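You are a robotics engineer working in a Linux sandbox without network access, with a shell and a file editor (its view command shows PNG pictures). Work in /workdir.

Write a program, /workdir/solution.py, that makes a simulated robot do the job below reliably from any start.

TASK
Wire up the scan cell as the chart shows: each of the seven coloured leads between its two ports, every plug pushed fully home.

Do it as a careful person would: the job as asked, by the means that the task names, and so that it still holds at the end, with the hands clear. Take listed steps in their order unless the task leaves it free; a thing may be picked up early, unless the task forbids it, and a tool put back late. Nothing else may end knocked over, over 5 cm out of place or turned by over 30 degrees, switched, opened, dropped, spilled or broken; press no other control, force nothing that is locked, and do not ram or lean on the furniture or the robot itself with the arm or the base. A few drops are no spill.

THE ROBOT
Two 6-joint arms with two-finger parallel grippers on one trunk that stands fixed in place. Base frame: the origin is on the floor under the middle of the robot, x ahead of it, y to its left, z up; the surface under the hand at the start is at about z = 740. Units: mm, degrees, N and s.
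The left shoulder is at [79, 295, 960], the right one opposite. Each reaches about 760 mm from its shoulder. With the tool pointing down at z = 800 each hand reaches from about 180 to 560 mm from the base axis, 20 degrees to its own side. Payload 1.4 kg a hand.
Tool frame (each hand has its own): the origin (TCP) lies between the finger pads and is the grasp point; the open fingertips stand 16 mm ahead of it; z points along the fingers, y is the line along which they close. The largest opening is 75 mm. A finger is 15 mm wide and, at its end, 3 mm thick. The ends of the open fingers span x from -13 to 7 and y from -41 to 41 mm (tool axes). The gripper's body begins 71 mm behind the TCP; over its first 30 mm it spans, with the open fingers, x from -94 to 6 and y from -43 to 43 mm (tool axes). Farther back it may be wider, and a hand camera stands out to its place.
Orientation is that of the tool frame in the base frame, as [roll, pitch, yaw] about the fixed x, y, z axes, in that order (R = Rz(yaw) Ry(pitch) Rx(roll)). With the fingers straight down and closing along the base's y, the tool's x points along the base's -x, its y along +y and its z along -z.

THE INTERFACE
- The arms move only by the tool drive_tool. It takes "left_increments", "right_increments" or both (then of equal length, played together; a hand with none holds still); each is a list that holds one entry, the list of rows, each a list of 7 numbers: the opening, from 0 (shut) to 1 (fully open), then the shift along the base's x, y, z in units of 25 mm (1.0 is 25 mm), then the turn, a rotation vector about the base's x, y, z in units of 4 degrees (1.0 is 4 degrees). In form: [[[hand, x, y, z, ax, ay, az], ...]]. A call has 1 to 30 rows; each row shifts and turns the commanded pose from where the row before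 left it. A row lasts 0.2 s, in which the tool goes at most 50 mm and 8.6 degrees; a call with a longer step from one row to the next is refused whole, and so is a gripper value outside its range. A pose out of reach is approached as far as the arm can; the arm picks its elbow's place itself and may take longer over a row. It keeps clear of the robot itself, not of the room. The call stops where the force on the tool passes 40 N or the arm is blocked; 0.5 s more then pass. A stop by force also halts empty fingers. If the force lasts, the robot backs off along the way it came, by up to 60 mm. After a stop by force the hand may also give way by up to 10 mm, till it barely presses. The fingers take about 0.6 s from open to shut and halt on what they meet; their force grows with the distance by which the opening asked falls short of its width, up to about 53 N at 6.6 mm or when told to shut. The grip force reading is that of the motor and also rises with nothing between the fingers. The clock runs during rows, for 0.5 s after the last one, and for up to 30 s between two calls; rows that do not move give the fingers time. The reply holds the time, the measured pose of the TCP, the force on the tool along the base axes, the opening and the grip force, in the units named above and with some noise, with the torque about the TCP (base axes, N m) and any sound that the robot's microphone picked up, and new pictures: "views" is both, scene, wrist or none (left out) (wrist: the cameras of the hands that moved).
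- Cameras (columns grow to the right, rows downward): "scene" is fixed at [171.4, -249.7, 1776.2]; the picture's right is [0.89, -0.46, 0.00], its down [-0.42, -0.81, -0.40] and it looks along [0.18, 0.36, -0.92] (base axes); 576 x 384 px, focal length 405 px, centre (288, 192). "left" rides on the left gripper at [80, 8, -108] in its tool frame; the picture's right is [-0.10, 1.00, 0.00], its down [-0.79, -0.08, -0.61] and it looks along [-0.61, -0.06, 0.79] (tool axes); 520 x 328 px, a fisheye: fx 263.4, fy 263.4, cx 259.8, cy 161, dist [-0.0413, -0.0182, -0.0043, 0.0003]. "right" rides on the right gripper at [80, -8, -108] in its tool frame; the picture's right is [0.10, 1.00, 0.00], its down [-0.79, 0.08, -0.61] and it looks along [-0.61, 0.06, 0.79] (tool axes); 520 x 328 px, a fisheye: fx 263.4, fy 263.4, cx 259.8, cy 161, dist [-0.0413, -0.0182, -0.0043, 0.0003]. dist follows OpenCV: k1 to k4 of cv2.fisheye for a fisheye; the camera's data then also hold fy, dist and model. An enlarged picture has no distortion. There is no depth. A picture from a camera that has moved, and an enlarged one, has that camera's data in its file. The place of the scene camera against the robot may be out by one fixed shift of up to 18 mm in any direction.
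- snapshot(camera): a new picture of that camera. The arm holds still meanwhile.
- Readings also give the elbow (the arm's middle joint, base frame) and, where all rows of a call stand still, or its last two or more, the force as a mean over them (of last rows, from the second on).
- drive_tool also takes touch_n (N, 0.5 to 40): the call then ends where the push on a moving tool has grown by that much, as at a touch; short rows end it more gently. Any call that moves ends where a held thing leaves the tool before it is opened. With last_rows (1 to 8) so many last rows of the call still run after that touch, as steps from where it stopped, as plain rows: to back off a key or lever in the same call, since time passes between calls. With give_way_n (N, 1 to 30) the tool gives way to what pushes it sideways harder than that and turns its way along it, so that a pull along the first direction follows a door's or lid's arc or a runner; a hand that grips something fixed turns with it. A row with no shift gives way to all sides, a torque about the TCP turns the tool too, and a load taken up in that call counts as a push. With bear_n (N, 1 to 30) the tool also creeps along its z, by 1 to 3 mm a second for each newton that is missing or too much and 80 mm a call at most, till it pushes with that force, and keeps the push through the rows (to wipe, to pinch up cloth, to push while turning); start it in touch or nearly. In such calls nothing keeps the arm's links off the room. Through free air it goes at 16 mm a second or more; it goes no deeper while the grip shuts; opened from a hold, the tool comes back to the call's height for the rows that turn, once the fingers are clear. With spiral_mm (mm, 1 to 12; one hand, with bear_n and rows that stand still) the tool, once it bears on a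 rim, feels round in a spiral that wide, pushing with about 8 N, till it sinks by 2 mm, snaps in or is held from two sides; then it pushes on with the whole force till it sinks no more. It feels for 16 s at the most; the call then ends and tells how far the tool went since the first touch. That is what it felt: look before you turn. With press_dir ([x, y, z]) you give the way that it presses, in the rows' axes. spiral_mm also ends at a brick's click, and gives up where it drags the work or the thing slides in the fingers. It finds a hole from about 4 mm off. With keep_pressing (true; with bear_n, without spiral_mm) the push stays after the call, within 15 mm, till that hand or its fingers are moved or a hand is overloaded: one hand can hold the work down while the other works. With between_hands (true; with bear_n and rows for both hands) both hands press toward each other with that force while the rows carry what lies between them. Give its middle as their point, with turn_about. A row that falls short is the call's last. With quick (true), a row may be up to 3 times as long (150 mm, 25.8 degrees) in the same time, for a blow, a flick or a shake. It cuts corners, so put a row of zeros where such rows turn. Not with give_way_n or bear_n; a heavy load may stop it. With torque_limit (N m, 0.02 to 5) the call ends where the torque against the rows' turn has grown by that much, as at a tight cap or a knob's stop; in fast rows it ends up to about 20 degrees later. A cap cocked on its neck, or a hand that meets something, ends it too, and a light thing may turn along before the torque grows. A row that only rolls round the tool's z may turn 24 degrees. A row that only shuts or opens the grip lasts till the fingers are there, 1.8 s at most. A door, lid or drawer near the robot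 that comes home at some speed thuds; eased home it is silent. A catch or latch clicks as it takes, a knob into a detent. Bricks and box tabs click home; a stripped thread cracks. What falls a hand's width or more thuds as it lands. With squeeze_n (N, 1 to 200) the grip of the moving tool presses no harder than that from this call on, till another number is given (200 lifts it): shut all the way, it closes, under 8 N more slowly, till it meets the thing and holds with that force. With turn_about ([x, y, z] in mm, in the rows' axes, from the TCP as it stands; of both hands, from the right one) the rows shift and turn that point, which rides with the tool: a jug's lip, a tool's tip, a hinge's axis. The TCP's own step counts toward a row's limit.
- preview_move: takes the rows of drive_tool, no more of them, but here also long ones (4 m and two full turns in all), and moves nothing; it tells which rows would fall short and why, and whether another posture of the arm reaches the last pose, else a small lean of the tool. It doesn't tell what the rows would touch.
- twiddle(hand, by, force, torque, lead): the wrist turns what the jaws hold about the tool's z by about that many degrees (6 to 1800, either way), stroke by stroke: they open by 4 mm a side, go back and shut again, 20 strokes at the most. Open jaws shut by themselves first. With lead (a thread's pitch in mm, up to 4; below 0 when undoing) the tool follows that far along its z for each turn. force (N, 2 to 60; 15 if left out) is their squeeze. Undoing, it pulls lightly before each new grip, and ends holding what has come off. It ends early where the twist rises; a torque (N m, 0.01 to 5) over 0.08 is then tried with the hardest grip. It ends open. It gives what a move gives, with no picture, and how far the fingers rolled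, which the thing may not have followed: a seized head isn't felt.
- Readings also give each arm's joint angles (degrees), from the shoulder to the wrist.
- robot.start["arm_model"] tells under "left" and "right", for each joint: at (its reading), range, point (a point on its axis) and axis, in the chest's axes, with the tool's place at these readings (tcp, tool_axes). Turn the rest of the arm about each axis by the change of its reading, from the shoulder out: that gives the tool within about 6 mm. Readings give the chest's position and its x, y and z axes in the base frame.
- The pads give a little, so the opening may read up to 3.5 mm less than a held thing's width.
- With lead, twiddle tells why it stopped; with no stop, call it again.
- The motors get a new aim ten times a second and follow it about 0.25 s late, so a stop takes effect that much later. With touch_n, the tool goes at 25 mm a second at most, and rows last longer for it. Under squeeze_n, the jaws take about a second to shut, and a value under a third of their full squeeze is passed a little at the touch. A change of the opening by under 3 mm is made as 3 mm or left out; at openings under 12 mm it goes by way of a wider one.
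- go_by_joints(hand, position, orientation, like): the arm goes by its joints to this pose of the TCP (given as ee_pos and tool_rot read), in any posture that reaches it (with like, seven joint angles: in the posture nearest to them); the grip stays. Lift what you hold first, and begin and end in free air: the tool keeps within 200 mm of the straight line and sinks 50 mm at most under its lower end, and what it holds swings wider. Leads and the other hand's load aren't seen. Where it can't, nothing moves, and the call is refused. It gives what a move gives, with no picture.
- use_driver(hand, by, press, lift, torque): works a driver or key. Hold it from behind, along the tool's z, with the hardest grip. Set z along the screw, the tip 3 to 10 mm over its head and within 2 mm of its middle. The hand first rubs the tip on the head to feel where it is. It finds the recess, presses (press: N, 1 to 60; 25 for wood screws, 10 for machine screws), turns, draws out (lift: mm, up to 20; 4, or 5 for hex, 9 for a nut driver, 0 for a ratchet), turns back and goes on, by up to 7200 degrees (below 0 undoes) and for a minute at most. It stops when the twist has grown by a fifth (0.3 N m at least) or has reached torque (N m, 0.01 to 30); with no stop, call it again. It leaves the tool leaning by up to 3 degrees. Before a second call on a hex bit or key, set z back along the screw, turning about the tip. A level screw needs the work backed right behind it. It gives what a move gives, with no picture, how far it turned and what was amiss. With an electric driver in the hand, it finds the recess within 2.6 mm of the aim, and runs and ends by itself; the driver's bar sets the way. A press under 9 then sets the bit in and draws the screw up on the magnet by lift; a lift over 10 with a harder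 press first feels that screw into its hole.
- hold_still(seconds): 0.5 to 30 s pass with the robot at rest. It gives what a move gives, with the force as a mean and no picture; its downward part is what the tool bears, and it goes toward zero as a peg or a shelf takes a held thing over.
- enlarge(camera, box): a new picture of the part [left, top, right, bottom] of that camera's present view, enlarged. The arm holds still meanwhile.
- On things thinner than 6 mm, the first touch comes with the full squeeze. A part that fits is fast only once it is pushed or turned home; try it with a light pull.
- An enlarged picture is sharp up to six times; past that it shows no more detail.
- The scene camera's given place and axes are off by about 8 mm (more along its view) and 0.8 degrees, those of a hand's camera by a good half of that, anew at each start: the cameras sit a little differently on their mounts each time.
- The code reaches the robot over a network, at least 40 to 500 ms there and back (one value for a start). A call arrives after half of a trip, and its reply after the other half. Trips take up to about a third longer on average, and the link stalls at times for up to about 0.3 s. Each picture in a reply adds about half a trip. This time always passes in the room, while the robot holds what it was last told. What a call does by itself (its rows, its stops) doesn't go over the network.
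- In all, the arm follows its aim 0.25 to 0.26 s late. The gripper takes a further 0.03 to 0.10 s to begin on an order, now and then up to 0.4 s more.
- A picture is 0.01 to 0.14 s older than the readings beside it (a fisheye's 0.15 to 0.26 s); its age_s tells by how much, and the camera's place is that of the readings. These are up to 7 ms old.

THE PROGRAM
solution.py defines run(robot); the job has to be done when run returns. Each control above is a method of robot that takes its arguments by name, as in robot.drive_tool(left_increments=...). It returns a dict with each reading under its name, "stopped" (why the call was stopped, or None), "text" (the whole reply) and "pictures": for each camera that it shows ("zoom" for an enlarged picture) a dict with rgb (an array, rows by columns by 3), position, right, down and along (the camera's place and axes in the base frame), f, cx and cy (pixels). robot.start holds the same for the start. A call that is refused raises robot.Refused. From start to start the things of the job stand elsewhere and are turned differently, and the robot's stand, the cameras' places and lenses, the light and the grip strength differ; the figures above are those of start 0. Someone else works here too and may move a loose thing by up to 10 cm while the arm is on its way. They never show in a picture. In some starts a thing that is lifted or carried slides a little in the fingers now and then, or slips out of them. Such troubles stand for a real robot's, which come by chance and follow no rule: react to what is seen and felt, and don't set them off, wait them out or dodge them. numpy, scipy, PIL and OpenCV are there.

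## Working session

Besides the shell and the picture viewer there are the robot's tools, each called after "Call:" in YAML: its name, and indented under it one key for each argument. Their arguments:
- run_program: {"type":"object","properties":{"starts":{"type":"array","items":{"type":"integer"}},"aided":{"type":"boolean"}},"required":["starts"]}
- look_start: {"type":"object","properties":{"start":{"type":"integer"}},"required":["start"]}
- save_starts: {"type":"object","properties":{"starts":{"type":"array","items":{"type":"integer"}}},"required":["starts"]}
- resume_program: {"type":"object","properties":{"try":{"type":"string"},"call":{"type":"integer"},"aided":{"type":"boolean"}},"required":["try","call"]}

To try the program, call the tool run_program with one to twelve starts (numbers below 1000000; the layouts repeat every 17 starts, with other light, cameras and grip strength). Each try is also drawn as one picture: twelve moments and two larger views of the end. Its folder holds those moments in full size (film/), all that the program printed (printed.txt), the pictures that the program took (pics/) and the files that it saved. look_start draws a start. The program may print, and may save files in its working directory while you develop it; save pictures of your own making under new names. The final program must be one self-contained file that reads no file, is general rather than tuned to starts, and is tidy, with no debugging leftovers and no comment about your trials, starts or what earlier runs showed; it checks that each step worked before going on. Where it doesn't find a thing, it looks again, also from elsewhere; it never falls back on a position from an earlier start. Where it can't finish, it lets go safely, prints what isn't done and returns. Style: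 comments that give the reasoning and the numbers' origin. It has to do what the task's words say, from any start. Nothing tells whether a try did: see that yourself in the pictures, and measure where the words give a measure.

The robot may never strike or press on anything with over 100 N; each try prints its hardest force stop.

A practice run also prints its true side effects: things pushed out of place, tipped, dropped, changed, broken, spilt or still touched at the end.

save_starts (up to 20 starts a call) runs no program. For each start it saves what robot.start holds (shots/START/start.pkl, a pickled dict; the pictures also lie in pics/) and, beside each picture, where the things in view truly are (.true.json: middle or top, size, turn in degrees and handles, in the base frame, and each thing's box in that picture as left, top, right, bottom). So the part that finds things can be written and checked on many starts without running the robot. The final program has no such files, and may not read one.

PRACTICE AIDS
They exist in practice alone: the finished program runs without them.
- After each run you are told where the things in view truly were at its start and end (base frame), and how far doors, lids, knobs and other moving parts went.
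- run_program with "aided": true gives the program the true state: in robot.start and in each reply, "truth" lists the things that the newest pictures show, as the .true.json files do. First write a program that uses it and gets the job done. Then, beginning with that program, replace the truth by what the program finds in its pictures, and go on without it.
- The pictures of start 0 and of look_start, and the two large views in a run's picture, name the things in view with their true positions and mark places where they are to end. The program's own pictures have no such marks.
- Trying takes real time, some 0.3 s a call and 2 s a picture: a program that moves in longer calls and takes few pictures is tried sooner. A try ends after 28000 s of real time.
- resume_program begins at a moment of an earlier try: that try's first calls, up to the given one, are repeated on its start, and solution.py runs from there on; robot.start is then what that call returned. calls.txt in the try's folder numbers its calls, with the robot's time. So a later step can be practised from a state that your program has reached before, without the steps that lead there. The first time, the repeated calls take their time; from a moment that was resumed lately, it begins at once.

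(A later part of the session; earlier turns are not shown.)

```bash
cd /workdir; cat src/10_head.py src/20_shapes.py
```

```text
"""Wire up the scan cell: seven coloured leads, fourteen plugs.

The arms' readings are degrees off, while a port leaves about 1.5 mm of play.
So everything is measured with the hand cameras, by fitting the known shapes
of the devices, the plugs and the fingers to the edges in a picture.

Places are given in the cell frame: origin on the table under the middle of
the controller's front, x into the devices, y to the left, z up. A plug's
frame lies in the middle of its body, with x toward its nose. Poses are 4 x 4
matrices; units are mm, degrees and N.
"""
from collections import Counter
from functools import lru_cache
from typing import NamedTuple

import cv2
import numpy as np
from scipy import fft
from scipy.linalg import block_diag
from scipy.spatial.transform import Rotation


# ---------------------------------------------------------------- the parts
# Sizes were measured by fitting these shapes to close-ups from many sides.

class Device(NamedTuple):
    y: float             # middle of its front, along the row
    width: float
    pitch: float         # between its ports
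    name_height: float   # of the letters on its top
    light: bool          # grey with black print, not dark with white print
    ports: tuple         # from left to right, as labelled


DEVICES = {
    "LINE SENSOR": Device(310, 94.5, 42, 8.64, False, ("DATA", "SYNC")),
    "LIGHT GATE": Device(195, 59.3, 0, 6.21, False, ("OUT",)),
    "SCAN CONTROLLER": Device(0, 254.8, 40, 8.02, True,
                              ("DATA", "SYNC", "GATE", "LAMP", "STAGE", "POWER")),
    "SIGNAL LAMP": Device(-190, 59.3, 0, 5.38, False, ("IN",)),
    "ROTARY STAGE": Device(-295, 94.5, 42, 7.58, False, ("USB", "POWER")),
    "POWER SUPPLY": Device(-415, 94.5, 42, 7.31, True, ("A", "B")),
}
DEVICE_HEIGHT, DEVICE_DEPTH, DEVICE_ROUNDING = 55.7, 74, 2.2
PORT_HEIGHT = 31.5
PORT_Y = {(name, label): d.y + d.pitch * ((len(d.ports) - 1) / 2 - i)
          for name, d in DEVICES.items() for i, label in enumerate(d.ports)}


class Connector(NamedTuple):
    nose: float          # length of the plug's metal part
    rim: tuple           # outer width and height of the port's bright rim
    keyed: bool          # flat, so that it fits in one attitude only


RJ45 = Connector(13, (14.7, 10.8), True)
USB = Connector(9, (14.9, 7.4), True)
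JACK = Connector(14, (6.1, 6.1), False)
BARREL = Connector(10, (8.15, 8.15), False)


class Lead(NamedTuple):
    hue: float           # as an angle from red; black has none
    saturation: float    # the least that it shows, in deep shade or a blurred picture
    connector: Connector
    ports: tuple


# The rows of the chart "SCAN CELL WIRING".
LEADS = {
    "blue": Lead(220, 0.22, RJ45, (("SCAN CONTROLLER", "DATA"), ("LINE SENSOR", "DATA"))),
    "yellow": Lead(50, 0.3, JACK, (("SCAN CONTROLLER", "SYNC"), ("LINE SENSOR", "SYNC"))),
    "green": Lead(128, 0.16, JACK, (("SCAN CONTROLLER", "GATE"), ("LIGHT GATE", "OUT"))),
    "orange": Lead(20, 0.28, JACK, (("SCAN CONTROLLER", "LAMP"), ("SIGNAL LAMP", "IN"))),
    "purple": Lead(270, 0.14, USB, (("SCAN CONTROLLER", "STAGE"), ("ROTARY STAGE", "USB"))),
    "red": Lead(1, 0.28, BARREL, (("SCAN CONTROLLER", "POWER"), ("POWER SUPPLY", "A"))),
    "black": Lead(None, 0, BARREL, (("ROTARY STAGE", "POWER"), ("POWER SUPPLY", "B"))),
}
PORT_COLOUR = {port: colour for colour, lead in LEADS.items() for port in lead.ports}

BODY = np.array([15, 8, 6.5])   # half the length, width and height of any plug's body
BOOT = 11                       # length of the cone between body and cable
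FULL_OPENING = 75
TIP = np.array([5.5, 0, 16])    # tool frame: the fingertips' corner nearest the camera


# ----------------------------------------------------------------- geometry

inv = np.linalg.inv
norm = np.linalg.norm


def pose(rotation, place):
    result = np.eye(4)
    result[:3, :3], result[:3, 3] = rotation, place
    return result


def shift(x=0.0, y=0.0, z=0.0):
    return pose(np.eye(3), (x, y, z))


def turn(x=0.0, y=0.0, z=0.0):
    """The turn by a rotation vector."""
    return pose(cv2.Rodrigues(np.radians(np.array([x, y, z], float)))[0], (0, 0, 0))


def twist(six):
    """The pose with this shift (first three) and rotation vector (last three)."""
    return shift(*six[:3]) @ turn(*six[3:])


def untwist(T):
    return np.r_[T[:3, 3], Rotation.from_matrix(T[:3, :3]).as_rotvec(degrees=True)]


def between(a, b):
    """The shift and the rotation vector, along fixed axes, from pose a to pose b."""
    return np.r_[(b - a)[:3, 3], untwist(b @ inv(a))[3:]]


def moved(T, way):
    """The inverse of between: the pose that lies this way from T."""
    return pose((turn(*way[3:]) @ T)[:3, :3], T[:3, 3] + way[:3])


def hinge(point, axis, angle):
    rotation = cv2.Rodrigues(axis * np.radians(angle))[0]
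    return pose(rotation, point - rotation @ point)


def apply(T, points):
    return np.asarray(points, float) @ T[:3, :3].T + T[:3, 3]


def unit(v):
    return v / np.maximum(norm(v, axis=-1, keepdims=True), 1e-9)


def heading(T):
    return np.degrees(np.arctan2(T[1, 0], T[0, 0]))


def hand_pose(tip, yaw, lean):
    """The tool with its fingertips at tip, pointing down and, by lean, ahead."""
    return shift(*tip) @ turn(z=yaw) @ turn(y=180 - lean) @ shift(*-TIP)


def home_pose(port):
    """Where a plug is when its body meets the device's front."""
    return shift(-BODY[0], PORT_Y[port], PORT_HEIGHT)


# ------------------------------------------------------------------- shapes
# A shape is a table of edge points, one in a row: place (3), direction of
# the edge (3), way to its brighter side (3; zero where unknown).

def edges(points, along, bright):
    ones = np.ones((len(points), 3))
    return np.c_[points, along * ones, bright * ones]


def grid(xs, ys, zs):
    return np.stack(np.meshgrid(xs, ys, zs, indexing="ij"), -1).reshape(-1, 3).astype(float)


def arc(cx, cy, rx, ry, start, end):
    a = np.radians(np.linspace(start, end, 24))
    return list(zip(cx + rx * np.cos(a), cy + ry * np.sin(a)))


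def stem(x):
    return [(x, -9), (x, 109)]


# The labels' bold sans-serif capitals, 100 high: advance and pen strokes.
GLYPHS = {
    " ": (40, []),
    "A": (105, [[(12, -6), (52.5, 106), (93, -6)], [(30, 33), (75, 33)]]),
    "B": (105, [stem(20), [(20, 92), *arc(58, 72, 24, 20, 90, -90), (20, 52),
                           *arc(60, 30, 28, 22, 90, -90), (20, 8)]]),
    "C": (105, [arc(56, 50, 39.5, 43.3, 35, 325)]),
    "D": (105, [stem(20), [(20, 92), *arc(48, 50, 40.5, 42, 90, -90), (20, 8)]]),
    "E": (97, [stem(20), [(20, 92), (80, 92)], [(20, 50.6), (76, 50.6)], [(20, 8), (83, 8)]]),
    "G": (113, [[*arc(57, 50, 40.5, 43.3, 38, 305), (94, 20), (94, 44.6), (69, 44.6)]]),
    "H": (105, [stem(20), stem(85), [(20, 51.5), (85, 51.5)]]),
    "I": (40, [stem(20)]),
    "L": (89, [stem(20), [(20, 8), (76, 8)]]),
    "M": (121, [stem(19.5), stem(101.5), [(24, 106), (60.5, -4), (97, 106)]]),
    "N": (105, [stem(19.5), stem(85.5), [(20, 104), (85, -4)]]),
    "O": (113, [arc(56.5, 50, 40, 43.3, 0, 360)]),
    "P": (97, [stem(20), [(20, 92), *arc(55, 67.6, 26.5, 24.4, 90, -90), (20, 43.2)]]),
    "R": (105, [stem(20), [(20, 92), *arc(60, 69, 26.5, 23, 90, -90), (20, 46)],
                [(62, 44), (94, -6)]]),
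    "S": (97, [[*arc(48.5, 72, 30, 21.5, 15, 255), *arc(48, 28.5, 33, 22, 75, -165)]]),
    "T": (89, [stem(44.4), [(10, 92), (79, 92)]]),
    "U": (105, [[(19, 109), *arc(52.3, 37, 33.3, 30.4, 180, 360), (85.6, 109)]]),
    "W": (137, [[(9, 106), (38.5, -4), (68.6, 104), (99, -4), (128, 106)]]),
    "Y": (97, [[(10, 106), (48.5, 44), (87, 106)], [(48.5, 44), (48.5, -9)]]),
}
KERNING = {"AT": -11, "TA": -11, "LY": -13, "RY": -5, "L ": -3, "Y ": -3}


def typeset(text):
    """The text in ink, 100 px high in a margin of 20, with its foot in row 20."""
    x, strokes = 0, []
    for i, letter in enumerate(text):
        advance, lines = GLYPHS[letter]
        strokes += [np.round((np.array(line) + (x + 20, 20)) * 8).astype(np.int32)
                    for line in lines]
        x += advance + KERNING.get(text[i:i + 2], 0)
    ink = np.zeros((141, x + 41), np.uint8)
    cv2.polylines(ink, strokes, False, 255, 1, shift=3)
    ink = cv2.dilate(ink, cv2.getStructuringElement(cv2.MORPH_ELLIPSE, (21, 17)))
    ink[:20] = ink[121:] = 0
    return ink


def print_edges(text, middle, up, height, contrast):
    """The outline of a printed text; contrast is 1 for light ink, -1 for dark."""
    ink = typeset(text)
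    axes = np.array([(0, -1, 0), up], float)
    parts = []
    for contour in cv2.findContours(ink, cv2.RETR_LIST, cv2.CHAIN_APPROX_NONE)[0]:
        c = contour[:, 0] - (np.array(ink.shape[::-1]) - 1) / 2
        ahead, behind = unit(np.roll(c, -6, 0) - c), unit(c - np.roll(c, 6, 0))
        keep = (np.sum(ahead * behind, 1) > 0.9) & (np.arange(len(c)) % 20 == 10)   # no corners
        along = unit(ahead + behind)[keep]
        parts.append(edges(middle + c[keep] @ axes * height / 100, along @ axes,
                           contrast * (along[:, ::-1] * (1, -1)) @ axes))
    return np.vstack(parts)


def box_outline(half, rounding, eye, spacing):
    """The silhouette of a rounded box about the origin, as seen from eye."""
    core = np.asarray(half) - rounding
    parts = []
    for axis, along in enumerate(np.eye(3)):
        for signs in ((-1, -1), (-1, 1), (1, -1), (1, 1)):
            out = np.insert(signs, axis, 0)
            if np.sum((eye - out * core) * out > 0) == 1:   # one of its two faces shows
                count = int(2 * core[axis] / spacing)
                points = out * core + np.linspace(-1, 1, count)[:, None] * along * core
                normal = unit(np.cross(along, points - eye))
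                normal *= np.sign(normal @ out)[:, None]
                parts.append(edges(points + rounding * normal, along, normal))
    return np.vstack(parts)


@lru_cache(None)
def device_markings(name):
    """A device's port rims and labels: those on its front, and those on its top."""
    device = DEVICES[name]
    contrast = -1 if device.light else 1
    off_centre = 0.23   # all print lies this much to the left
    front = []
    top = [print_edges(name, (22.5, device.y + off_centre, DEVICE_HEIGHT), (1, 0, 0),
                       device.name_height, contrast)]
    for label in device.ports:
        y = PORT_Y[name, label]
        height = {"POWER": 5.97, "STAGE": 6.82}.get(label, 8.05)   # long words are set smaller
        front.append(print_edges(label, (0, y + off_centre, 14.8), (0, 0, 1), height, contrast))
        top.append(print_edges(label, (9, y + off_centre, DEVICE_HEIGHT), (1, 0, 0),
                               height, contrast))
        connector = LEADS[PORT_COLOUR[name, label]].connector
        if connector.keyed:
            out = np.repeat([(0, 1, 0), (0, 0, 1), (0, -1, 0), (0, 0, -1)], 6, 0)
            ring = out + out[:, [0, 2, 1]] * np.tile(np.linspace(-0.7, 0.7, 6), 4)[:, None]
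        else:
            ring = out = np.c_[np.zeros(24), arc(0, 0, 1, 1, 0, 345)]
        # On grey the 0.95 mm rim does not show, but the darker hole in it does.
        half = np.r_[0, connector.rim] / 2 - 0.95 * device.light
        front.append(edges((0, y, PORT_HEIGHT) + ring * half, np.cross(out, (1, 0, 0)),
                           -contrast * out))
    return np.vstack(front), np.vstack(top)


def row_shape(eye):
    """The six devices as seen from eye."""
    parts = []
    for name, device in DEVICES.items():
        half = np.array([DEVICE_DEPTH, device.width, DEVICE_HEIGHT]) / 2
        middle = np.array([half[0], device.y, half[2]])
        box = box_outline(half, DEVICE_ROUNDING, eye - middle, 1.5)
        box[:, :3] += middle
        if device.light:
            box[:, 6:9] = 0   # may be lighter or darker than the table
        # Farther back, flanges, fins and fittings break the outline.
        parts.append(box[(box[:, 0] < 4) | ((box[:, 0] < 40) & (box[:, 2] > half[2]))])
        front, top = device_markings(name)
        parts.append(front)
        if eye[2] - DEVICE_HEIGHT > 0.25 * abs(eye[0]):   # at a flatter view the top smears
            parts.append(top)
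    return np.vstack(parts)


def plug_shape(eye):
    """A plug's body and boot as seen from eye. The nose mirrors its surroundings,
    so it has no edges to rely on."""
    body = box_outline(BODY, 1.8, eye, 0.8)
    ray = unit(body[:, :3] - eye)
    nearest = body[:, :3] - ray * (np.sum(body[:, 1:3] * ray[:, 1:], 1)
                                   / np.sum(ray[:, 1:] ** 2, 1))[:, None]
    parts = [body[(norm(nearest[:, 1:], axis=1) > 5) | (nearest[:, 0] > 3 - BODY[0])]]
    across = unit(np.cross((1, 0, 0), eye))
    part = np.linspace(0.1, 0.9, 10)[:, None]
    for out in (across, -across):
        points = (BODY[0] + part * BOOT) * np.array([-1, 0, 0]) + out * (4.7 - 1.7 * part)
        ray = unit(points - eye)
        cuts = np.sort([(s * (BODY + 0.5) - points) / (ray + 1e-9) for s in (-1, 1)], 0)
        beside_body = cuts[0].max(1) > cuts[1].min(1)
        parts.append(edges(points[beside_body], unit(points[1] - points[0]), out))
    return np.vstack(parts)


PLUG_HULL = np.vstack([grid((-16, 16), (-9, 9), (-7.5, 7.5)), grid((-30, 27), (-4, 4), (-3, 3))])
PLUG_CORE = np.vstack([grid(range(-12, 13, 4), (-5, 0, 5), 0), grid(range(-28, -15, 2), 0, 0)])

# A finger's outline as its camera sees it, from the front edge of the pad round
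# the tip to the outer ridge: tool frame, with y counted outward from the pad.
FINGER = np.array([(-26, 0, -11), (-16.5, 0, 2), (-5.5, 0, 15.5), (5.5, 0, 16),
                   (5.5, 2.4, 16), (5.2, 6.7, -11), (8.4, 23.5, -52.7)])


def open_fingers_shape(_eye):
    parts = []
    for side in (1, -1):
        line = (FINGER + (0, FULL_OPENING / 2, 0)) * (1, side, 1)
        outward = [(-1, 0, 1), (-1, 0, 1), (0, 0, 1), (0, 0, 1), (0, side, 0), (0, side, 0)]
        for a, b, out in zip(line, line[1:], outward):
            parts.append(edges(np.linspace(a, b, 22)[3:-3], unit(b - a), np.array(out)))
    return np.vstack(parts)


def hand_hulls(opening):
    """Convex point sets, in the tool frame, that cover the hand in its own camera."""
    root = np.array([(15, 20, -67), (12, 0, -67), (-66, 0, -67), (-10, 34, -67), (8, 0, -11)])
    hulls = [(piece + (0, opening / 2, 0)) * (1, side, 1) for side in (1, -1)
             for piece in (np.vstack([FINGER[:6], root[4:]]), np.vstack([FINGER[[0, 5, 6]], root]))]
    return hulls + [grid((-94, 15), range(-60, 61, 20), (-66, -130))]
```

```bash
cd /workdir; cat src/30_view.py
```

```text
# ----------------------------------------------------------------- pictures

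class Fit(NamedTuple):
    offset: np.ndarray   # the twist from the expected pose
    spread: np.ndarray   # its covariance
    match: float         # share of the shape's visible edge points that the picture has
    seen: int            # number of visible edge points


class Plug(NamedTuple):
    colour: str
    pose: np.ndarray
    score: float         # from 0 to 1: how well its outline and its colour match


def sample(image, pixels):
    """The image at an array of pixels with two leading axes."""
    return cv2.remap(image, pixels.astype(np.float32), None, cv2.INTER_LINEAR,
                     borderMode=cv2.BORDER_REPLICATE)


def blur(image, width):
    return cv2.GaussianBlur(image, (0, 0), width)


def ramp(value, zero, one):
    return np.clip((value - zero) / (one - zero), 0, 1)


class View:
    """A picture from a hand camera. Its attribute camera is the camera's pose."""

    def __init__(self, picture, camera, mount, opening):
        self.camera = camera
        self.focal = picture["f"]
        self.centre = np.array([picture["cx"], picture["cy"]]) - 0.5
        # The lightest quarter of any picture is white table or grey housing.
        rgb = blur(np.float32(picture["rgb"]), 0.8)
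        least = rgb.min(2)
        white = np.median(rgb[least >= np.percentile(least, 75)], 0) + 1
        self.rgb = rgb * (white.mean() / white)
        self.chroma = self.rgb @ np.complex64(np.exp(2j * np.pi * np.arange(3) / 3))
        self.grey = self.rgb.mean(2)
        self.saturation = np.abs(self.chroma) / (3 * self.grey + 15)
        # The square root evens out the grain between light and shade.
        self.tone = np.sqrt(self.rgb + 4) / 4
        self.free = np.pad(np.ones(np.subtract(self.grey.shape, 6), np.uint8), 3)
        self.layers = {}
        for hull in hand_hulls(opening):
            self.hide(apply(camera @ inv(mount), hull))

    def project(self, points):
        """Pixels of points in the camera's frame."""
        return points[..., :2] / np.maximum(points[..., 2:], 1) * self.focal + self.centre

    def pixels(self, points):
        """Pixels of points in the cell frame."""
        return self.project(apply(inv(self.camera), points))

    def hide(self, points):
        """Leave the convex hull of these points out of all further fits."""
        hull = cv2.convexHull(np.round(self.pixels(points)).astype(np.int32))
        cv2.fillConvexPoly(self.free, hull, 0)

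    def layer(self, colour):
        """Two images of one lead: in the first it is darker than its surroundings and has
        true edges; the second is 1 on it and 0 elsewhere."""
        if colour not in self.layers:
            self.layers[colour] = (self.black_layer() if LEADS[colour].hue is None
                                   else self.hue_layer(LEADS[colour]))
        return self.layers[colour]

    def hue_layer(self, lead):
        # Each pixel is taken as a mix of grey and the two nearest of the leads' hues. So
        # shadows and all the other leads count as nothing.
        gaps = np.radians([(other.hue - lead.hue) % 360 for other in LEADS.values()
                           if other.hue not in (None, lead.hue)])
        turned = self.chroma * np.complex64(np.exp(-1j * np.radians(lead.hue)))
        slant = np.float32(np.where(turned.imag > 0, np.tan(gaps.min()), np.tan(gaps.max())))
        amount = np.maximum(turned.real - turned.imag / slant, 0)
        return (-amount / (8 * np.sqrt(cv2.blur(self.grey, (21, 21)) + 4)),
                ramp(self.saturation / lead.saturation, 0.35, 0.85)
                * ramp(amount / (np.abs(self.chroma) + 0.1), 0.4, 0.6))

    def black_layer(self):
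        # The hand's shadow is as dark as a black plug in the light, but wider than two
        # plugs side by side. Against its surroundings black has a third of the light.
        value = self.rgb.max(2)
        size = int(40 * self.focal * abs(self.camera[2, 2] / self.camera[2, 3])) // 2 * 2 + 1
        ground = cv2.morphologyEx(blur(value, 1.5), cv2.MORPH_CLOSE, np.ones((size, size)))
        return (np.sqrt(value + 4) / 4,
                ramp(value / (ground + 1), 0.5, 0.3) * ramp(self.saturation, 0.18, 0.1))

    def cover(self, colour, points):
        """How surely each point shows the colour, from 0 to 1; NaN where it is hidden."""
        pixels = self.pixels(points)
        return np.where(sample(self.free, pixels), sample(self.layer(colour)[1], pixels), np.nan)

    def draw(self, shape, T):
        """The visible edge points of a shape at the pose T in the camera's frame: their
        places, pixels, normals toward the bright side, and whether that side is known."""
        table = shape(inv(T)[:3, 3])
        points = apply(T, table[:, :3])
        pixels = self.project(points)
        keep = (sample(self.free, pixels[None])[0] > 0) & (points[:, 2] > 20)
        table, points, pixels = table[keep], points[keep], pixels[keep]
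        along, bright = (self.project(points + 0.1 * table[:, i:i + 3] @ T[:3, :3].T) - pixels
                         for i in (3, 6))
        normals = unit(along)[:, ::-1] * (-1, 1)
        normals[np.sum(normals * bright, 1) < 0] *= -1
        return table[:, :3], pixels, normals, table[:, 6:].any(1)

    def search(self, image, shape, guesses, reach, coarse):
        """Slide each guessed pose over the picture by up to reach pixels, in steps of
        coarse, to where the edge directions agree most. Gives the poses, best first."""
        drawings = [(T, *self.draw(shape, T)) for T in guesses]
        drawings = [drawing for drawing in drawings if len(drawing[1]) >= 20]
        if not drawings:
            return []
        covered = np.vstack([drawing[2] for drawing in drawings])
        low = np.maximum(covered.min(0) - reach - 3 * coarse, 0).astype(int)
        high = (covered.max(0) + reach + 3 * coarse).astype(int)
        small = cv2.resize(image[low[1]:high[1], low[0]:high[0]], None, fx=1 / coarse,
                           fy=1 / coarse, interpolation=cv2.INTER_AREA)
        dy, dx = np.gradient(blur(small, 0.7))
        slope = np.hypot(dx, dy) + 1e-6
        way, strength = (dx + 1j * dy) / slope, slope / (slope + 0.04)
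        steps = int(reach / coarse)
        size = [fft.next_fast_len(max(n, steps) + steps + 1) for n in small.shape]
        # Squaring a direction makes it the same as its opposite.
        spectra = fft.fft2([strength * way, strength * way ** 2], size)
        found = []
        for T, places, pixels, normals, signed in drawings:
            u, v = np.round((pixels - low + 0.5) / coarse - 0.5).astype(int).T
            normal = normals @ (1, 1j)
            marks = np.zeros_like(spectra)
            np.add.at(marks, (1 - signed, v, u), np.where(signed, normal, normal ** 2))
            score = fft.ifft2(np.sum(spectra * fft.fft2(marks).conj(), 0)).real
            score = np.roll(score, (steps, steps), (0, 1))[:2 * steps + 1, :2 * steps + 1]
            best = np.unravel_index(score.argmax(), score.shape)
            depth = apply(T, places)[:, 2].mean()
            slide = (np.array(best[::-1]) - steps) * coarse / self.focal * depth
            found.append((score[best] / (len(places) + 20), shift(*slide) @ T))
        return [T for _, T in sorted(found, key=lambda item: -item[0])]

    def refine(self, image, shape, place, prior, offset, reaches):
        """Pull a shape onto the nearest edges, which are sought within each of reaches
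        (pixels) in turn. place(offset) is its pose in the camera's frame, and prior the
        covariance of offset about zero."""
        # A seventh unknown is how far the light bleeds into the dark: about half a pixel.
        firmness = inv(block_diag(prior, 0.5 ** 2))
        for reach in reaches:
            places, pixels, normals, signed = self.draw(shape, place(offset))
            if len(places) < 20:
                return Fit(offset, prior, 0.0, 0)
            gap, trust = nearest_edges(image, pixels, normals, signed, reach)
            varied = [self.project(apply(place(offset + step), places)) for step in 0.01 * np.eye(6)]
            slope = np.c_[np.sum((varied - pixels) * normals, 2).T / 0.01, signed]
            step = np.zeros(7)
            for _ in range(5):
                # Far edges belong to something else. Neighbours share their errors, so
                # each counts as uncertain by the whole reach.
                miss = gap - slope @ step
                weight = trust / (1 + (miss / (0.4 * reach)) ** 2) ** 2 / reach ** 2
                spread = inv(slope.T * weight @ slope + firmness)
                step = spread @ (slope.T * weight @ gap - firmness[:, :6] @ offset)
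            offset = offset + step[:6]
        match = np.mean(trust * (np.abs(gap - slope @ step) < 0.7 * reach))
        return Fit(offset, spread[:6, :6], match, len(places))


def nearest_edges(image, pixels, normals, signed, reach):
    """For each pixel, the way along its normal to the likeliest edge, and from 0 to 1
    how clear that edge is (the grain makes slopes of up to about 0.025)."""
    ways = np.arange(-np.ceil(reach) - 1.5, np.ceil(reach) + 2)
    lines = pixels[:, None] + normals[:, None] * ways[:, None]
    aside = 1.5 * (normals[:, ::-1] * (1, -1))[:, None]
    slope = np.diff(sum(sample(image, lines + k * aside) for k in (-1, 0, 1)) / 3)
    slope = np.where(signed[:, None], slope, np.abs(slope))
    before, here, after = slope[:, :-2], slope[:, 1:-1], slope[:, 2:]
    ways = ways[1:-2] + 0.5
    peak = np.maximum(here, 0) * (here >= before) * (here > after)
    best = np.argmax(peak / (peak + 0.05) * np.exp(-0.5 * (ways / reach) ** 2), 1)
    before, here, after, peak = (a[np.arange(len(best)), best] for a in (before, here, after, peak))
    summit = 0.5 * (before - after) / np.minimum(before - 2 * here + after, -1e-9)
    return ways[best] + np.clip(summit, -0.5, 0.5), peak ** 2 / (peak ** 2 + 0.025 ** 2)


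def fit_plug(view, colour, guesses, doubt, reach=0):
    """The plug that best matches one of the guessed poses, up to reach mm from it. doubt
    holds the standard deviations of its shift and turn from there."""
    image = view.layer(colour)[0]
    seen = [inv(view.camera) @ guess for guess in guesses]
    scale = view.focal / max(seen[0][2, 3], 50)   # pixels to the mm
    starts = seen
    if reach:
        starts = view.search(image, plug_shape, seen, reach * scale, int(0.7 * scale + 1))[:3]
    reaches = np.maximum(1.5, scale * np.array([2, 1.5, 1, 0.6, 0.4]))
    plugs = [Plug(colour, guesses[0], 0.0)]
    for start in starts:
        origin = min(seen, key=lambda T: norm((T - start)[:3, :3]))
        fit = view.refine(image, plug_shape, lambda x: origin @ twist(x),
                          np.diag(np.square(doubt)), untwist(inv(origin) @ start), reaches)
        T = view.camera @ origin @ twist(fit.offset)
        filled = np.nan_to_num(view.cover(colour, apply(T, PLUG_CORE)[None]), nan=0.7).mean()
        score = fit.match * min(1, fit.seen / 60) * min(1, filled + 0.2)
        plugs.append(Plug(colour, T, score - 0.003 * np.sum((fit.offset / doubt) ** 2)))
    return max(plugs, key=lambda plug: plug.score)


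def find_plugs(view, colour, xs, ys):
    """The plugs of a colour that lie on the table within xs and ys, ranges in whole mm."""
    points = grid(xs, ys, BODY[2]).reshape(len(xs), len(ys), 3)
    # A body is 16 mm wide; a cable has 4, and two side by side have 8.
    depth = cv2.distanceTransform(np.uint8(view.cover(colour, points) > 0.5), cv2.DIST_L2, 5)
    depth[cv2.dilate(depth, np.ones((41, 41))) > 21] = 0   # a device or the floor
    plugs = []
    for _ in range(6):
        if depth.max() < 4.8:
            break
        middle = points.reshape(-1, 3)[depth.argmax()]
        plug = fit_plug(view, colour, [shift(*middle) @ turn(z=yaw) for yaw in range(0, 360, 15)],
                        (20, 20, 1, 3, 2, 10), 16)
        left = depth > 0
        done = norm(points[left] - middle, axis=1) < 9
        if plug.score > 0.35:
            plugs.append(plug)
            done |= (np.abs(apply(inv(plug.pose), points[left]))[:, :2] < (26, 12)).all(1)
        depth[left] *= ~done
    return plugs
```

```bash
cd /workdir; cat src/40_arm.py
```

```text
# --------------------------------------------------------------------- arms

class Arm:
    """One arm with its camera, and a Kalman filter for the errors of its readings."""

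    JOINTS = [0, 1, 3, 4, 5, 6]   # the third of the seven readings is a dummy
    # Parts of the filter's state, and how far off each may be at first.
    STAND, ZERO, SAG, HAND, MOUNT, PLAY = (slice(i, i + 6) for i in range(0, 36, 6))
    DOUBT = np.array([30, 100, 3, 0.2, 0.2, 1.5,        # the cell against the robot
                      2, 2, 2, 2, 2, 2,                 # the joints' zeros
                      0.1, 1, 1, 1, 1, 0.5,             # their sag under the hand's weight
                      2, 2, 2, 0.3, 0.3, 0.3,           # the fingers against the wrist
                      4, 4, 4, 0.5, 0.5, 0.5,           # the camera against the fingers
                      0.2, 0.15, 0.15, 0.3, 0.3, 0.3])  # the joints' play
    # N m per radian, from pushing on a device. The wrist is very soft.
    STIFFNESS = np.array([350, 400, 300, 12, 12, 10])
    # The row is first sought straight ahead, at the far end of the arms' reach.
    BASE = shift(-560, 0, -740)

    def __init__(self, robot, side):
        self.robot, self.side = robot, side
        self.sign = 1 if side == "left" else -1
        self.model = {key: np.array(value, float)
                      for key, value in robot.start["arm_model"][side].items()}
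        self.chest = pose(np.transpose(robot.start["chest axes"]), robot.start["chest position"])
        # Keep off the joints' ends, and off the stretched elbow, where fine moves go astray.
        self.limits = self.model["range"][self.JOINTS] + (4, -4)
        self.limits[2, 0] = 42
        self.state, self.spread = np.zeros(36), np.diag(self.DOUBT ** 2)
        self.angles = np.array(robot.start[side + "_joint angles"])[self.JOINTS]
        self.note(robot.start)
        self.nominal_mount = inv(self.read) @ self.given_camera(robot.start["pictures"][side])
        # aim is where the readings are to go; command adds the strain of a push to it.
        self.aim = self.command = self.read
        self.opening, self.push = FULL_OPENING, 0.0

    @staticmethod
    def given_camera(picture):
        axes = np.c_[picture["right"], picture["down"], picture["along"]]
        return pose(Rotation.from_matrix(axes).as_matrix(), picture["position"])

    def kinematics(self, angles):
        """The joints' points and axes and the tool's pose, in the base frame."""
        T, points, axes = self.chest, [], []
        for i, angle in zip(self.JOINTS, angles):
            point, axis = self.model["point"][i], self.model["axis"][i]
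            points.append(apply(T, point))
            axes.append(T[:3, :3] @ axis)
            T = T @ hinge(point, axis, angle - self.model["at"][i])
        tool = T @ pose(self.model["tool_axes"].T, self.model["tcp"])
        return np.array(points), np.array(axes), tool

    def note(self, reply):
        """Take in a reply's readings."""
        def get(name):
            return np.array(reply[f"{self.side}_{name}"], float)

        self.read = pose(Rotation.from_euler("xyz", get("tool_rot"), degrees=True).as_matrix(),
                         get("ee_pos"))
        self.width, self.force = float(get("gripper_width")), get("contact_force")
        self.text = reply["text"]
        angles = get("joint angles")[self.JOINTS]
        # What was known of the joints' play fades as they move.
        travel = np.abs(angles - self.angles)
        kept = np.ones(36)
        kept[self.PLAY] = np.exp(-0.02 - (travel + travel.mean()) / 10)
        self.state = self.state * kept
        self.spread = (self.spread * np.outer(kept, kept)
                       + np.diag((1 - kept ** 2) * self.DOUBT ** 2))
        self.angles = angles
        self.points, self.axes, _ = self.kinematics(angles)

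    def bent(self, T, angles):
        """What becomes of the tool's pose T when the joints turn on by these angles."""
        for i in reversed(range(6)):
            T = hinge(self.points[i], self.axes[i], angles[i]) @ T
        return T

    def joint_errors(self, state, points, axes, tool):
        lever = np.cross(apply(tool, (0, 0, -110)) - points, (0, 0, -1))   # of the hand's weight
        load = np.sum(axes * lever, 1) / (300, 300, 300, 100, 100, 100)
        return state[self.ZERO] + state[self.SAG] * load + state[self.PLAY]

    def tool(self, state=None):
        """Where the tool truly is."""
        state = self.state if state is None else state
        T = self.bent(self.read, self.joint_errors(state, self.points, self.axes, self.read))
        return twist(state[self.STAND]) @ self.BASE @ T @ twist(state[self.HAND])

    def tip(self):
        return apply(self.tool(), TIP)

    def mount(self, state=None):
        return self.nominal_mount @ twist((self.state if state is None else state)[self.MOUNT])

    def camera(self, state=None):
        return self.tool(state) @ self.mount(state)

    def solve(self, goal):
        """The reading with which the tool is at goal, or as near as it gets, and whether
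        it gets there."""
        goal = (inv(twist(self.state[self.STAND]) @ self.BASE) @ goal
                @ inv(twist(self.state[self.HAND])))
        angles = np.array([0.0, 40, 90, 20, 90, 0])   # elbow up, hand down
        for _ in range(14):
            points, axes, tool = self.kinematics(angles)
            miss = between(tool, goal) * (1, 1, 1, 3, 3, 3)   # a degree counts as 3 mm
            if norm(miss) < 0.1:
                break
            slope = np.c_[np.radians(np.cross(axes, tool[:3, 3] - points)), 3 * axes]
            step = np.linalg.solve(slope @ slope.T + 0.02 * np.eye(6), slope @ miss)
            angles = np.clip(angles + step * min(1, 35 / np.abs(step).max()), *self.limits.T)
        errors = self.joint_errors(self.state, points, axes, tool)
        return self.kinematics(angles - errors)[2] @ inv(tool) @ goal, norm(miss) < 1

    def reaches(self, *goals):
        return all(self.solve(goal)[1] for goal in goals)

    # ---- looking

    def look(self, box):
        """A picture, enlarged from box."""
        picture = self.robot.enlarge(camera=self.side, box=list(box))["pictures"]["zoom"]
        self.read = self.given_camera(picture) @ inv(self.nominal_mount)   # the arm creeps
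        return View(picture, self.camera(), self.mount(), self.width)

    def learn(self, view, image, shape, camera, guesses, reach):
        """Correct the state by a fixed shape in a picture; camera(state) is the camera's
        pose in that shape's frame. Tells whether the shape was found."""
        expected = camera(self.state)
        slope = np.array([untwist(inv(expected) @ camera(self.state + step)) / 0.01
                          for step in 0.01 * np.eye(36)]).T
        prior = slope @ self.spread @ slope.T + np.diag([0.2, 0.2, 0.2, 0.05, 0.05, 0.05]) ** 2

        def place(offset):
            return inv(expected @ twist(offset))

        draws = np.random.default_rng(0).multivariate_normal(np.zeros(6), prior, guesses)
        found = view.search(image, shape, [place(x) for x in [np.zeros(6), *draws]], reach, 2)
        fit = max((view.refine(image, shape, place, prior, untwist(inv(T @ expected)),
                               (6, 4, 3, 2, 2, 1.5))
                   for T in [inv(expected), *found[:1 + guesses // 20]]), key=lambda f: f.match)
        if fit.match < 0.4 or fit.seen < 80:
            return False
        gain = self.spread @ slope.T @ inv(prior)
        self.state = self.state + gain @ fit.offset
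        self.spread = self.spread - gain @ (prior - fit.spread) @ gain.T
        self.spread = (self.spread + self.spread.T) / 2
        view.camera = self.camera()
        return True

    def sight_row(self, view, guesses=0, reach=25):
        """Take a bearing on the devices. In red, both blue and black ones are dark."""
        return self.learn(view, view.tone[..., 0].copy(), row_shape, self.camera, guesses, reach)

    def sight_fingers(self):
        """Find out how the camera sits, from the fully open fingers."""
        view = self.look((150, 100, 370, 220))
        view.free[3:-3, 3:-3] = 1
        return self.learn(view, view.tone.mean(2), open_fingers_shape, self.mount, 40, 60)

    # ---- moving

    def send(self, stages, step, rest):
        """Go through stages of aim and push, by up to step mm a row, and then rest for some
        rows. Tells whether nothing stopped the arm."""
        rows = []
        for aim, push in stages:
            way = between(self.aim, aim)
            count = int(max(norm(way[:3]) / step, norm(way[3:]) / 7)
                        + abs(push - self.push) / 6) + 1
            for part in np.arange(1, count + 1) / count:
                command = self.strained(moved(self.aim, way * part),
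                                        self.push + (push - self.push) * part)
                rows.append(between(self.command, command) / (25, 25, 25, 4, 4, 4))
                self.command = command
            self.aim, self.push = aim, push
        rows = [[self.opening / FULL_OPENING, *map(float, row)]
                for row in rows + [np.zeros(6)] * rest]
        for first in range(0, len(rows), 30):
            reply = self.robot.drive_tool(**{self.side + "_increments": [rows[first:first + 30]]})
            self.note(reply)
            if reply["stopped"] or "out of reach" in reply["text"]:
                self.aim = self.command = self.read   # as the robot has it now
                self.push = 0.0
                return False
        return True

    def strained(self, aim, push):
        """The command with which the tool stays at aim while it pushes straight at the
        devices: each joint is sent on by as much as it will give way. Just commanding a
        place beyond would tilt the hand by 14 degrees at 25 N and jam the plug."""
        levers = np.cross(apply(aim, TIP) - self.points, (0.001, 0, 0))
        return self.bent(aim, np.degrees(push * np.sum(self.axes * levers, 1) / self.STIFFNESS))

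    def move(self, *goals, step=35, rest=1):
        """Take the tool through these poses."""
        return self.send([(self.solve(goal)[0], 0.0) for goal in goals], step, rest)

    def nudge(self, *goals, gain=1.0, step=8, rest=1):
        """Go to near poses by the way from where the tool is, not from where it was sent:
        friction leaves it up to 3 mm off its command."""
        tool = self.tool()
        return self.send([(moved(self.aim, gain * between(tool, goal)), 0.0) for goal in goals],
                         step, rest)

    def grip(self, opening):
        self.opening = opening
        self.send([], 1, 2)
```

```bash
cd /workdir; cat src/50_job.py
```

```text
# ------------------------------------------------------------------ the job

CLOSE_UP = (160, 20, 360, 220)   # the part of a hand's picture round its fingertips
SPARE_OPENING = 26               # 5 mm to spare on each side of a plug
LEAN = 30                        # at much more, the camera's bracket meets the table
FLEX = 0.33                      # mm by which the readings run ahead for each newton of push


def grasp(plug, lean=LEAN, reverse=0):
    """The tool's pose for taking a lying plug: the fingertips 3 mm over the table, and so
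    far back on the body that they stay 6 mm short of the device when it is home."""
    flat = shift(*plug[:2, 3]) @ turn(z=heading(plug) + reverse)
    return flat @ hand_pose((-5, 0, 3), 0, lean)


class Job:
    def __init__(self, robot):
        self.arms = [Arm(robot, "left"), Arm(robot, "right")]
        self.seated = set()      # ports whose plug is home
        self.loose = []          # plugs on the table, as last seen
        self.views = []          # the last pictures of the whole table
        self.setbacks = Counter()
        self.held = None         # pose of the plug in the working hand, in its tool frame

    def open_ports(self, colour):
        return [port for port in LEADS[colour].ports if port not in self.seated]

    # ---- looking

    def calibrate(self, arm):
        """Find the camera's mount over bare table, then the row of devices."""
        for steps, sight in ((((-250, 230, 100, 5), (-230, 330, 80, 5), (-250, 120, 80, 5)),
                              arm.sight_fingers),
                             (((-150, 170, 130, 20), (-180, 60, 150, 20), (-170, 280, 150, 20)),
                              lambda: (arm.sight_row(arm.look((60, 20, 460, 240)), 150, 70)
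                                       and arm.sight_row(arm.look(CLOSE_UP))))):
            before = arm.state, arm.spread
            for x, y, z, lean in steps:
                arm.move(hand_pose((x, y * arm.sign, z), 0, lean), rest=3)
                if sight():
                    break
                arm.state, arm.spread = before
            else:
                return False
        arm.opening = SPARE_OPENING
        self.park(arm)
        return True

    def park(self, arm, x=-285, y=265):
        """Go up to where the camera overlooks the table and the other arm has room."""
        rise = shift(z=max(0, 80 - arm.tip()[2])) @ arm.tool()
        for _ in range(3):
            if arm.move(rise, hand_pose((x, y * arm.sign - 40, 300), 0, 14), step=45, rest=2):
                break
            rise = shift(z=20) @ arm.tool()

    def sight(self, arm, view, *plugs):
        """Take a bearing on the devices, past the plugs that stand in front of them."""
        free = view.free.copy()
        for plug in [*map(home_pose, self.seated), *plugs]:
            view.hide(apply(plug, PLUG_HULL))
        found = arm.sight_row(view)
        view.free = free
        return found

    def survey(self):
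        """Look at the whole table from both sides."""
        self.views = []
        for arm in self.arms:
            for inner, outer in ((-190, 30), (-30, 150)):
                left, right = sorted((260 + inner * arm.sign, 260 + outer * arm.sign))
                view = arm.look((left, 0, right, 180))
                self.sight(arm, view)
                self.views.append(view)
        for port in list(self.seated):
            if self.occupied(PORT_COLOUR[port], apply(home_pose(port), PLUG_CORE)[None]).mean() < 0.3:
                self.seated.remove(port)
        self.loose = []
        for colour in LEADS:
            count = len(self.open_ports(colour))
            if count:
                self.loose += self.find_loose(colour)[:count]

    def find_loose(self, colour):
        """The loose plugs of a colour, the likeliest first."""
        found = []
        for view in self.views:
            free = view.free.copy()
            for port in self.seated.intersection(LEADS[colour].ports):
                view.hide(apply(home_pose(port), PLUG_HULL))
            found += find_plugs(view, colour, range(-335, -2), range(-600, 540))
            view.free = free
        # What one camera takes for a plug has to have the plug's colour in the other, too.
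        found = [plug._replace(score=plug.score * self.occupied(
            colour, apply(plug.pose, PLUG_CORE)[None]).mean()) for plug in found]
        plugs = []
        for plug in sorted(found, key=lambda plug: -plug.score):
            if plug.score > 0.3 and all(norm((plug.pose - other.pose)[:2, 3]) > 13
                                        for other in plugs):
                plugs.append(plug)
        return plugs

    def occupied(self, colour, points, *more_views):
        """From 0 to 1, whether a lead is at each point: all cameras that see it show so."""
        covers = [view.cover(colour, points) for view in [*self.views, *more_views]]
        return np.nan_to_num(np.fmin.reduce(covers))

    def clutter(self, points, *more_views):
        return np.max([self.occupied(colour, points, *more_views) for colour in LEADS], 0)

    # ---- planning

    def choose(self):
        """The plug to take next, and its port."""
        options = []
        for plug in self.loose:
            ports = sorted(self.open_ports(plug.colour), key=PORT_Y.get)
            mates = [other for other in self.loose
                     if other.colour == plug.colour and other is not plug]
            cost = 3 * self.setbacks[plug.colour]
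            if len(ports) == 1:
                port, cost = ports[0], cost - 6   # finish a lead before others cover it
            elif mates:
                # The left plug goes to the left port, and neither passes over the other:
                # else the cable would be left with a loop, which it hasn't the length for.
                mate_y = mates[0].pose[1, 3]
                is_left = bool(plug.pose[1, 3] > mate_y)
                port = ports[is_left]
                cost += 8 * ramp((PORT_Y[port] - mate_y) * (1 if is_left else -1), 40, 0)
                cost -= 5 * (abs(plug.pose[1, 3] - mate_y) > 100)   # it is on its way already
            else:
                port = min(ports, key=lambda port: abs(PORT_Y[port] - plug.pose[1, 3]))
                cost += 10
            # A plugged-in cable arches over whatever lies in front of its port.
            for other in self.loose:
                if other.colour != plug.colour:
                    x, y = other.pose[:2, 3]
                    cost += sum(ramp(abs(PORT_Y[p] - y), 45, 20) for p in ports) * (1 + (x > -80))
            options.append((cost, plug, port))
        return min(options, key=lambda option: option[0])[1:]

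    def can_take(self, arm, tool):
        return apply(tool, (100, 0, -100))[0] < -50 and arm.reaches(tool, shift(z=50) @ tool)

    def can_insert(self, arm, port):
        return arm.reaches(shift(3, 0, PORT_HEIGHT - BODY[2]) @ grasp(home_pose(port)))

    def staging_place(self, arm, plug, held, port):
        """Where to lay a plug down so that an arm that reaches its port can take it."""
        takers = [other for other in self.arms if self.can_insert(other, port)]
        spots = grid(range(-190, -70, 20), range(-440, 380, 20), BODY[2])
        near = spots[:, None] + grid(range(-30, 31, 4), range(-24, 25, 4), (-4, 4, 12, 20))
        costs = (self.clutter(near).sum(1) + 0.15 * norm(spots - plug.pose[:3, 3], axis=1)
                 + 0.1 * np.abs(spots[:, 1] - PORT_Y[port]))
        for other in self.seated.intersection(LEADS[plug.colour].ports):
            costs += 5 * np.maximum(norm(spots - home_pose(other)[:3, 3], axis=1) - 300, 0)
        # The arms reach about 120 mm past the middle, so skip the rest unchecked.
        middle = arm.state[1]
        costs += 1e3 * (arm.sign * (middle - spots[:, 1]) > 170)
        costs += 1e3 * np.min([other.sign * (middle - spots[:, 1]) > 120 for other in takers], 0)
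        for spot in spots[np.argsort(costs)[:40]]:
            place = shift(*spot)
            # Once let go, the cable may turn the plug and draw it back a little.
            if self.can_take(arm, place @ inv(held)) and any(
                    other.reaches(grasp(place @ shift(y=-20 * other.sign) @ turn(z=25 * other.sign)))
                    for other in takers):
                return place
        # The wrist can't turn it all the way at once: turn it as far as it goes.
        for yaw in np.sign(heading(plug.pose)) * np.arange(20, abs(heading(plug.pose)), 20):
            for spot in spots[np.argsort(costs)[:8]]:
                place = shift(*spot) @ turn(z=yaw)
                if self.can_take(arm, place @ inv(held)):
                    return place
        return None

    # ---- handling

    def way_in(self, plug, tool, view):
        """Where, in the frame of the fingertips' goal, the fingers come down clear of other
        cables and plugs. From there they slide to the plug and push those aside."""
        frame = shift(*apply(tool, TIP)[:2]) @ turn(z=heading(tool) + 180)
        options = []
        for x, y, _ in grid((0, -12, -24, -36), (0, -14, 14, -28, 28), 0):
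            above = grid(np.arange(-5, 16, 2) + x, np.arange(-14, 15, 2) + y, range(17, 38, 3))
            beside = grid(np.arange(-3, 14, 2) + x, (-16, -14, -12, 12, 14, 16), (6, 9, 12))
            cost = self.clutter(apply(frame, np.vstack([above, beside]))[None], view).sum()
            options.append((cost + 0.2 * abs(x) + 0.5 * abs(y), x, y))
        _, x, y = min(options)
        return frame[:3, :3] @ (x, 0, 0), frame[:3, :3] @ (0, y, 0)

    def pick(self, arm, plug, lean, reverse):
        """Take a plug from the table and draw it out from under whatever lies on it."""
        tool = grasp(plug.pose, lean, reverse)
        back = unit(tool[:3, 0] * (1, 1, 0))
        arm.opening = SPARE_OPENING
        if not arm.move(shift(*10 * back + (0, 0, 90)) @ tool,
                        shift(*10 * back + (0, 0, 45)) @ tool, step=45, rest=2):
            return False
        view = arm.look((160, 0, 360, 200))
        self.sight(arm, view)
        plug = fit_plug(view, plug.colour,
                        [plug.pose @ turn(z=yaw) for yaw in (0, -12, 12, 180)],
                        (10, 10, 1.5, 4, 2, 10), 12)
        if plug.score < 0.4 or abs(heading(inv(tool) @ grasp(plug.pose, lean, reverse))) > 30:
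            return False
        tool = grasp(plug.pose, lean, reverse)
        behind, aside = self.way_in(plug, tool, view)
        arm.nudge(shift(*behind + aside + (0, 0, 40)) @ tool,
                  shift(*behind + aside + (0, 0, 14)) @ tool, rest=0)
        if not arm.nudge(shift(*behind + (0, 0, 14)) @ tool, shift(*behind) @ tool, tool, step=6):
            return False
        arm.grip(0)
        if not 11 < arm.width < 18:
            arm.grip(SPARE_OPENING)
            return False
        # Shutting centres the plug between the pads and squares it to them.
        place, rotation = np.split(untwist(inv(arm.tool()) @ plug.pose), 2)
        squared = inv(tool) @ turn(z=heading(plug.pose))
        self.held = pose(squared[:3, :3], place * (1, 0, 1))
        tool = arm.tool()
        return arm.nudge(shift(*25 * back + (0, 0, 6)) @ tool,
                         shift(*35 * back + (0, 0, 65)) @ tool, step=15, rest=0)

    def put_down(self, arm, place):
        tool = place @ inv(self.held)
        arm.move(shift(z=70) @ tool, shift(z=15) @ tool, step=25, rest=0)
        arm.nudge(shift(z=1.5) @ tool)
        arm.grip(SPARE_OPENING)

    def check_held(self, arm, colour):
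        """Look at the plug in the hand and at the devices. Gives the plug's pose."""
        view = arm.look(CLOSE_UP)
        expected = arm.tool() @ self.held
        plug = fit_plug(view, colour, [expected], (1.5, 1, 1.5, 1, 2, 1))
        if plug.score < 0.75:   # it may have slid or tipped in the fingers
            plug = max(plug, fit_plug(view, colour,
                                      [expected @ turn(y=pitch) for pitch in (0, -10, 10, -20, 20)],
                                      (6, 1, 3, 1, 6, 1), 12), key=lambda plug: plug.score)
        if plug.score < 0.35:
            return None
        self.held = inv(arm.tool()) @ plug.pose
        self.sight(arm, view, plug.pose)
        return arm.tool() @ self.held

    def line_up(self, arm, colour, touch):
        """Bring the nose in front of its port; at the pose touch it would just enter."""
        for gap in (7, 4, 3, 3, 2.5, 2.5, 2, 2, None):
            plug = self.check_held(arm, colour) if arm.width > 10 else None
            if plug is None:
                return False
            miss = untwist(inv(touch) @ plug)
            aside = norm(apply(inv(touch) @ plug, (27, 0, 0))[1:])
            if gap is None or (miss[0] > -6 and aside < 0.7 and norm(miss[3:]) < 2):
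                return True
            arm.nudge(touch @ shift(-gap) @ inv(self.held), gain=0.9, rest=2)

    def press(self, arm, touch, home):
        """Slide the plug in and push it home. Tells whether it snapped in."""
        arm.nudge(touch @ shift(3) @ inv(self.held), step=2, rest=0)
        aim = shift(home[0, 3] - touch[0, 3] - 3) @ arm.aim
        for force in (21, 28):
            arm.send([(aim, 8)], 2, 1)
            depth = (arm.tool() @ self.held - touch)[0, 3] - FLEX * arm.push
            log("   depth", depth, arm.force)
            if "snap" not in arm.text and depth > 1:
                # Held for long, a firm push would count as a blocked arm.
                arm.send([(aim, force), (aim, force), (aim, 4)], 2, 0)
            snapped = "snap" in arm.text
            if snapped or depth <= 1:
                break
        arm.send([(aim, 0)], 2, 0)
        return snapped

    def insert(self, arm, colour, port):
        home = home_pose(port)
        touch = home @ shift(-LEADS[colour].connector.nose)
        tool = touch @ inv(self.held)
        if not arm.move(shift(-35, 0, 45) @ tool, shift(-25) @ tool, shift(-13) @ tool,
                        step=25, rest=2):
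            return False
        # The camera looks along the plug, so height is what it judges least well.
        for rise in (0, -1.3, 1.3, -2.6, 2.6):
            if not self.line_up(arm, colour, shift(z=rise) @ touch):
                return False
            if self.press(arm, shift(z=rise) @ touch, shift(z=rise) @ home):
                self.seated.add(port)
                log("   SEATED", untwist(inv(home) @ (self.check_held(arm, colour) if 1 else home)))
                arm.grip(SPARE_OPENING)
                arm.nudge(shift(-8, 0, 45) @ arm.tool(), step=15, rest=0)
                return True
            log("   MISSED", untwist(inv(touch) @ self.check_held(arm, colour)))
            arm.nudge(touch @ shift(-14) @ inv(self.held), touch @ shift(-7) @ inv(self.held), rest=2)
        return False

    def advance(self, plug, port):
        """Plug a plug in, or else lay it where that can be done. Tells whether it worked."""
        arms = sorted(self.arms, key=lambda arm: -arm.sign * (PORT_Y[port] - arm.state[1]))
        for arm in arms:
            if self.can_insert(arm, port) and self.can_take(arm, grasp(plug.pose)):
                log("DIRECT", arm.side)
                done = self.pick(arm, plug, LEAN, 0) and self.insert(arm, plug.colour, port)
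                return self.withdraw(arm, done)
        for lean, reverse in ((LEAN, 0), (10, 0), (LEAN, 180), (10, 180)):
            tool = grasp(plug.pose, lean, reverse)
            for arm in arms:
                if self.can_take(arm, tool):
                    place = self.staging_place(arm, plug, inv(tool) @ plug.pose, port)
                    if place is not None:
                        log("RELAY", arm.side, lean, reverse, untwist(place))
                        done = self.pick(arm, plug, lean, reverse)
                        if done:
                            self.put_down(arm, place)
                        return self.withdraw(arm, done)
        return False

    def withdraw(self, arm, done):
        """Lay down whatever the hand still holds, and park it."""
        if arm.opening == 0 and arm.width > 10:
            plug = arm.tool() @ self.held
            self.put_down(arm, shift(min(plug[0, 3], -100), plug[1, 3], BODY[2])
                          @ turn(z=heading(plug)))
        arm.opening = SPARE_OPENING
        self.park(arm)
        return done

    def work(self):
        if not all(self.calibrate(arm) for arm in self.arms):
            return
        for _ in range(ROUNDS):
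            self.survey()
            if len(self.seated) == len(PORT_Y) or not self.loose:
                return
            plug, port = self.choose()
            log("CHOSE", plug.colour, untwist(plug.pose), port)
            if not self.advance(plug, port):
                log("FAILED")
                self.setbacks[plug.colour] += 1


ROUNDS = 26


def run(robot):
    job = Job(robot)
    job.work()
    for port in PORT_Y:
        if port not in job.seated:
            print("Not done: no", PORT_COLOUR[port], "plug in", *port)
```

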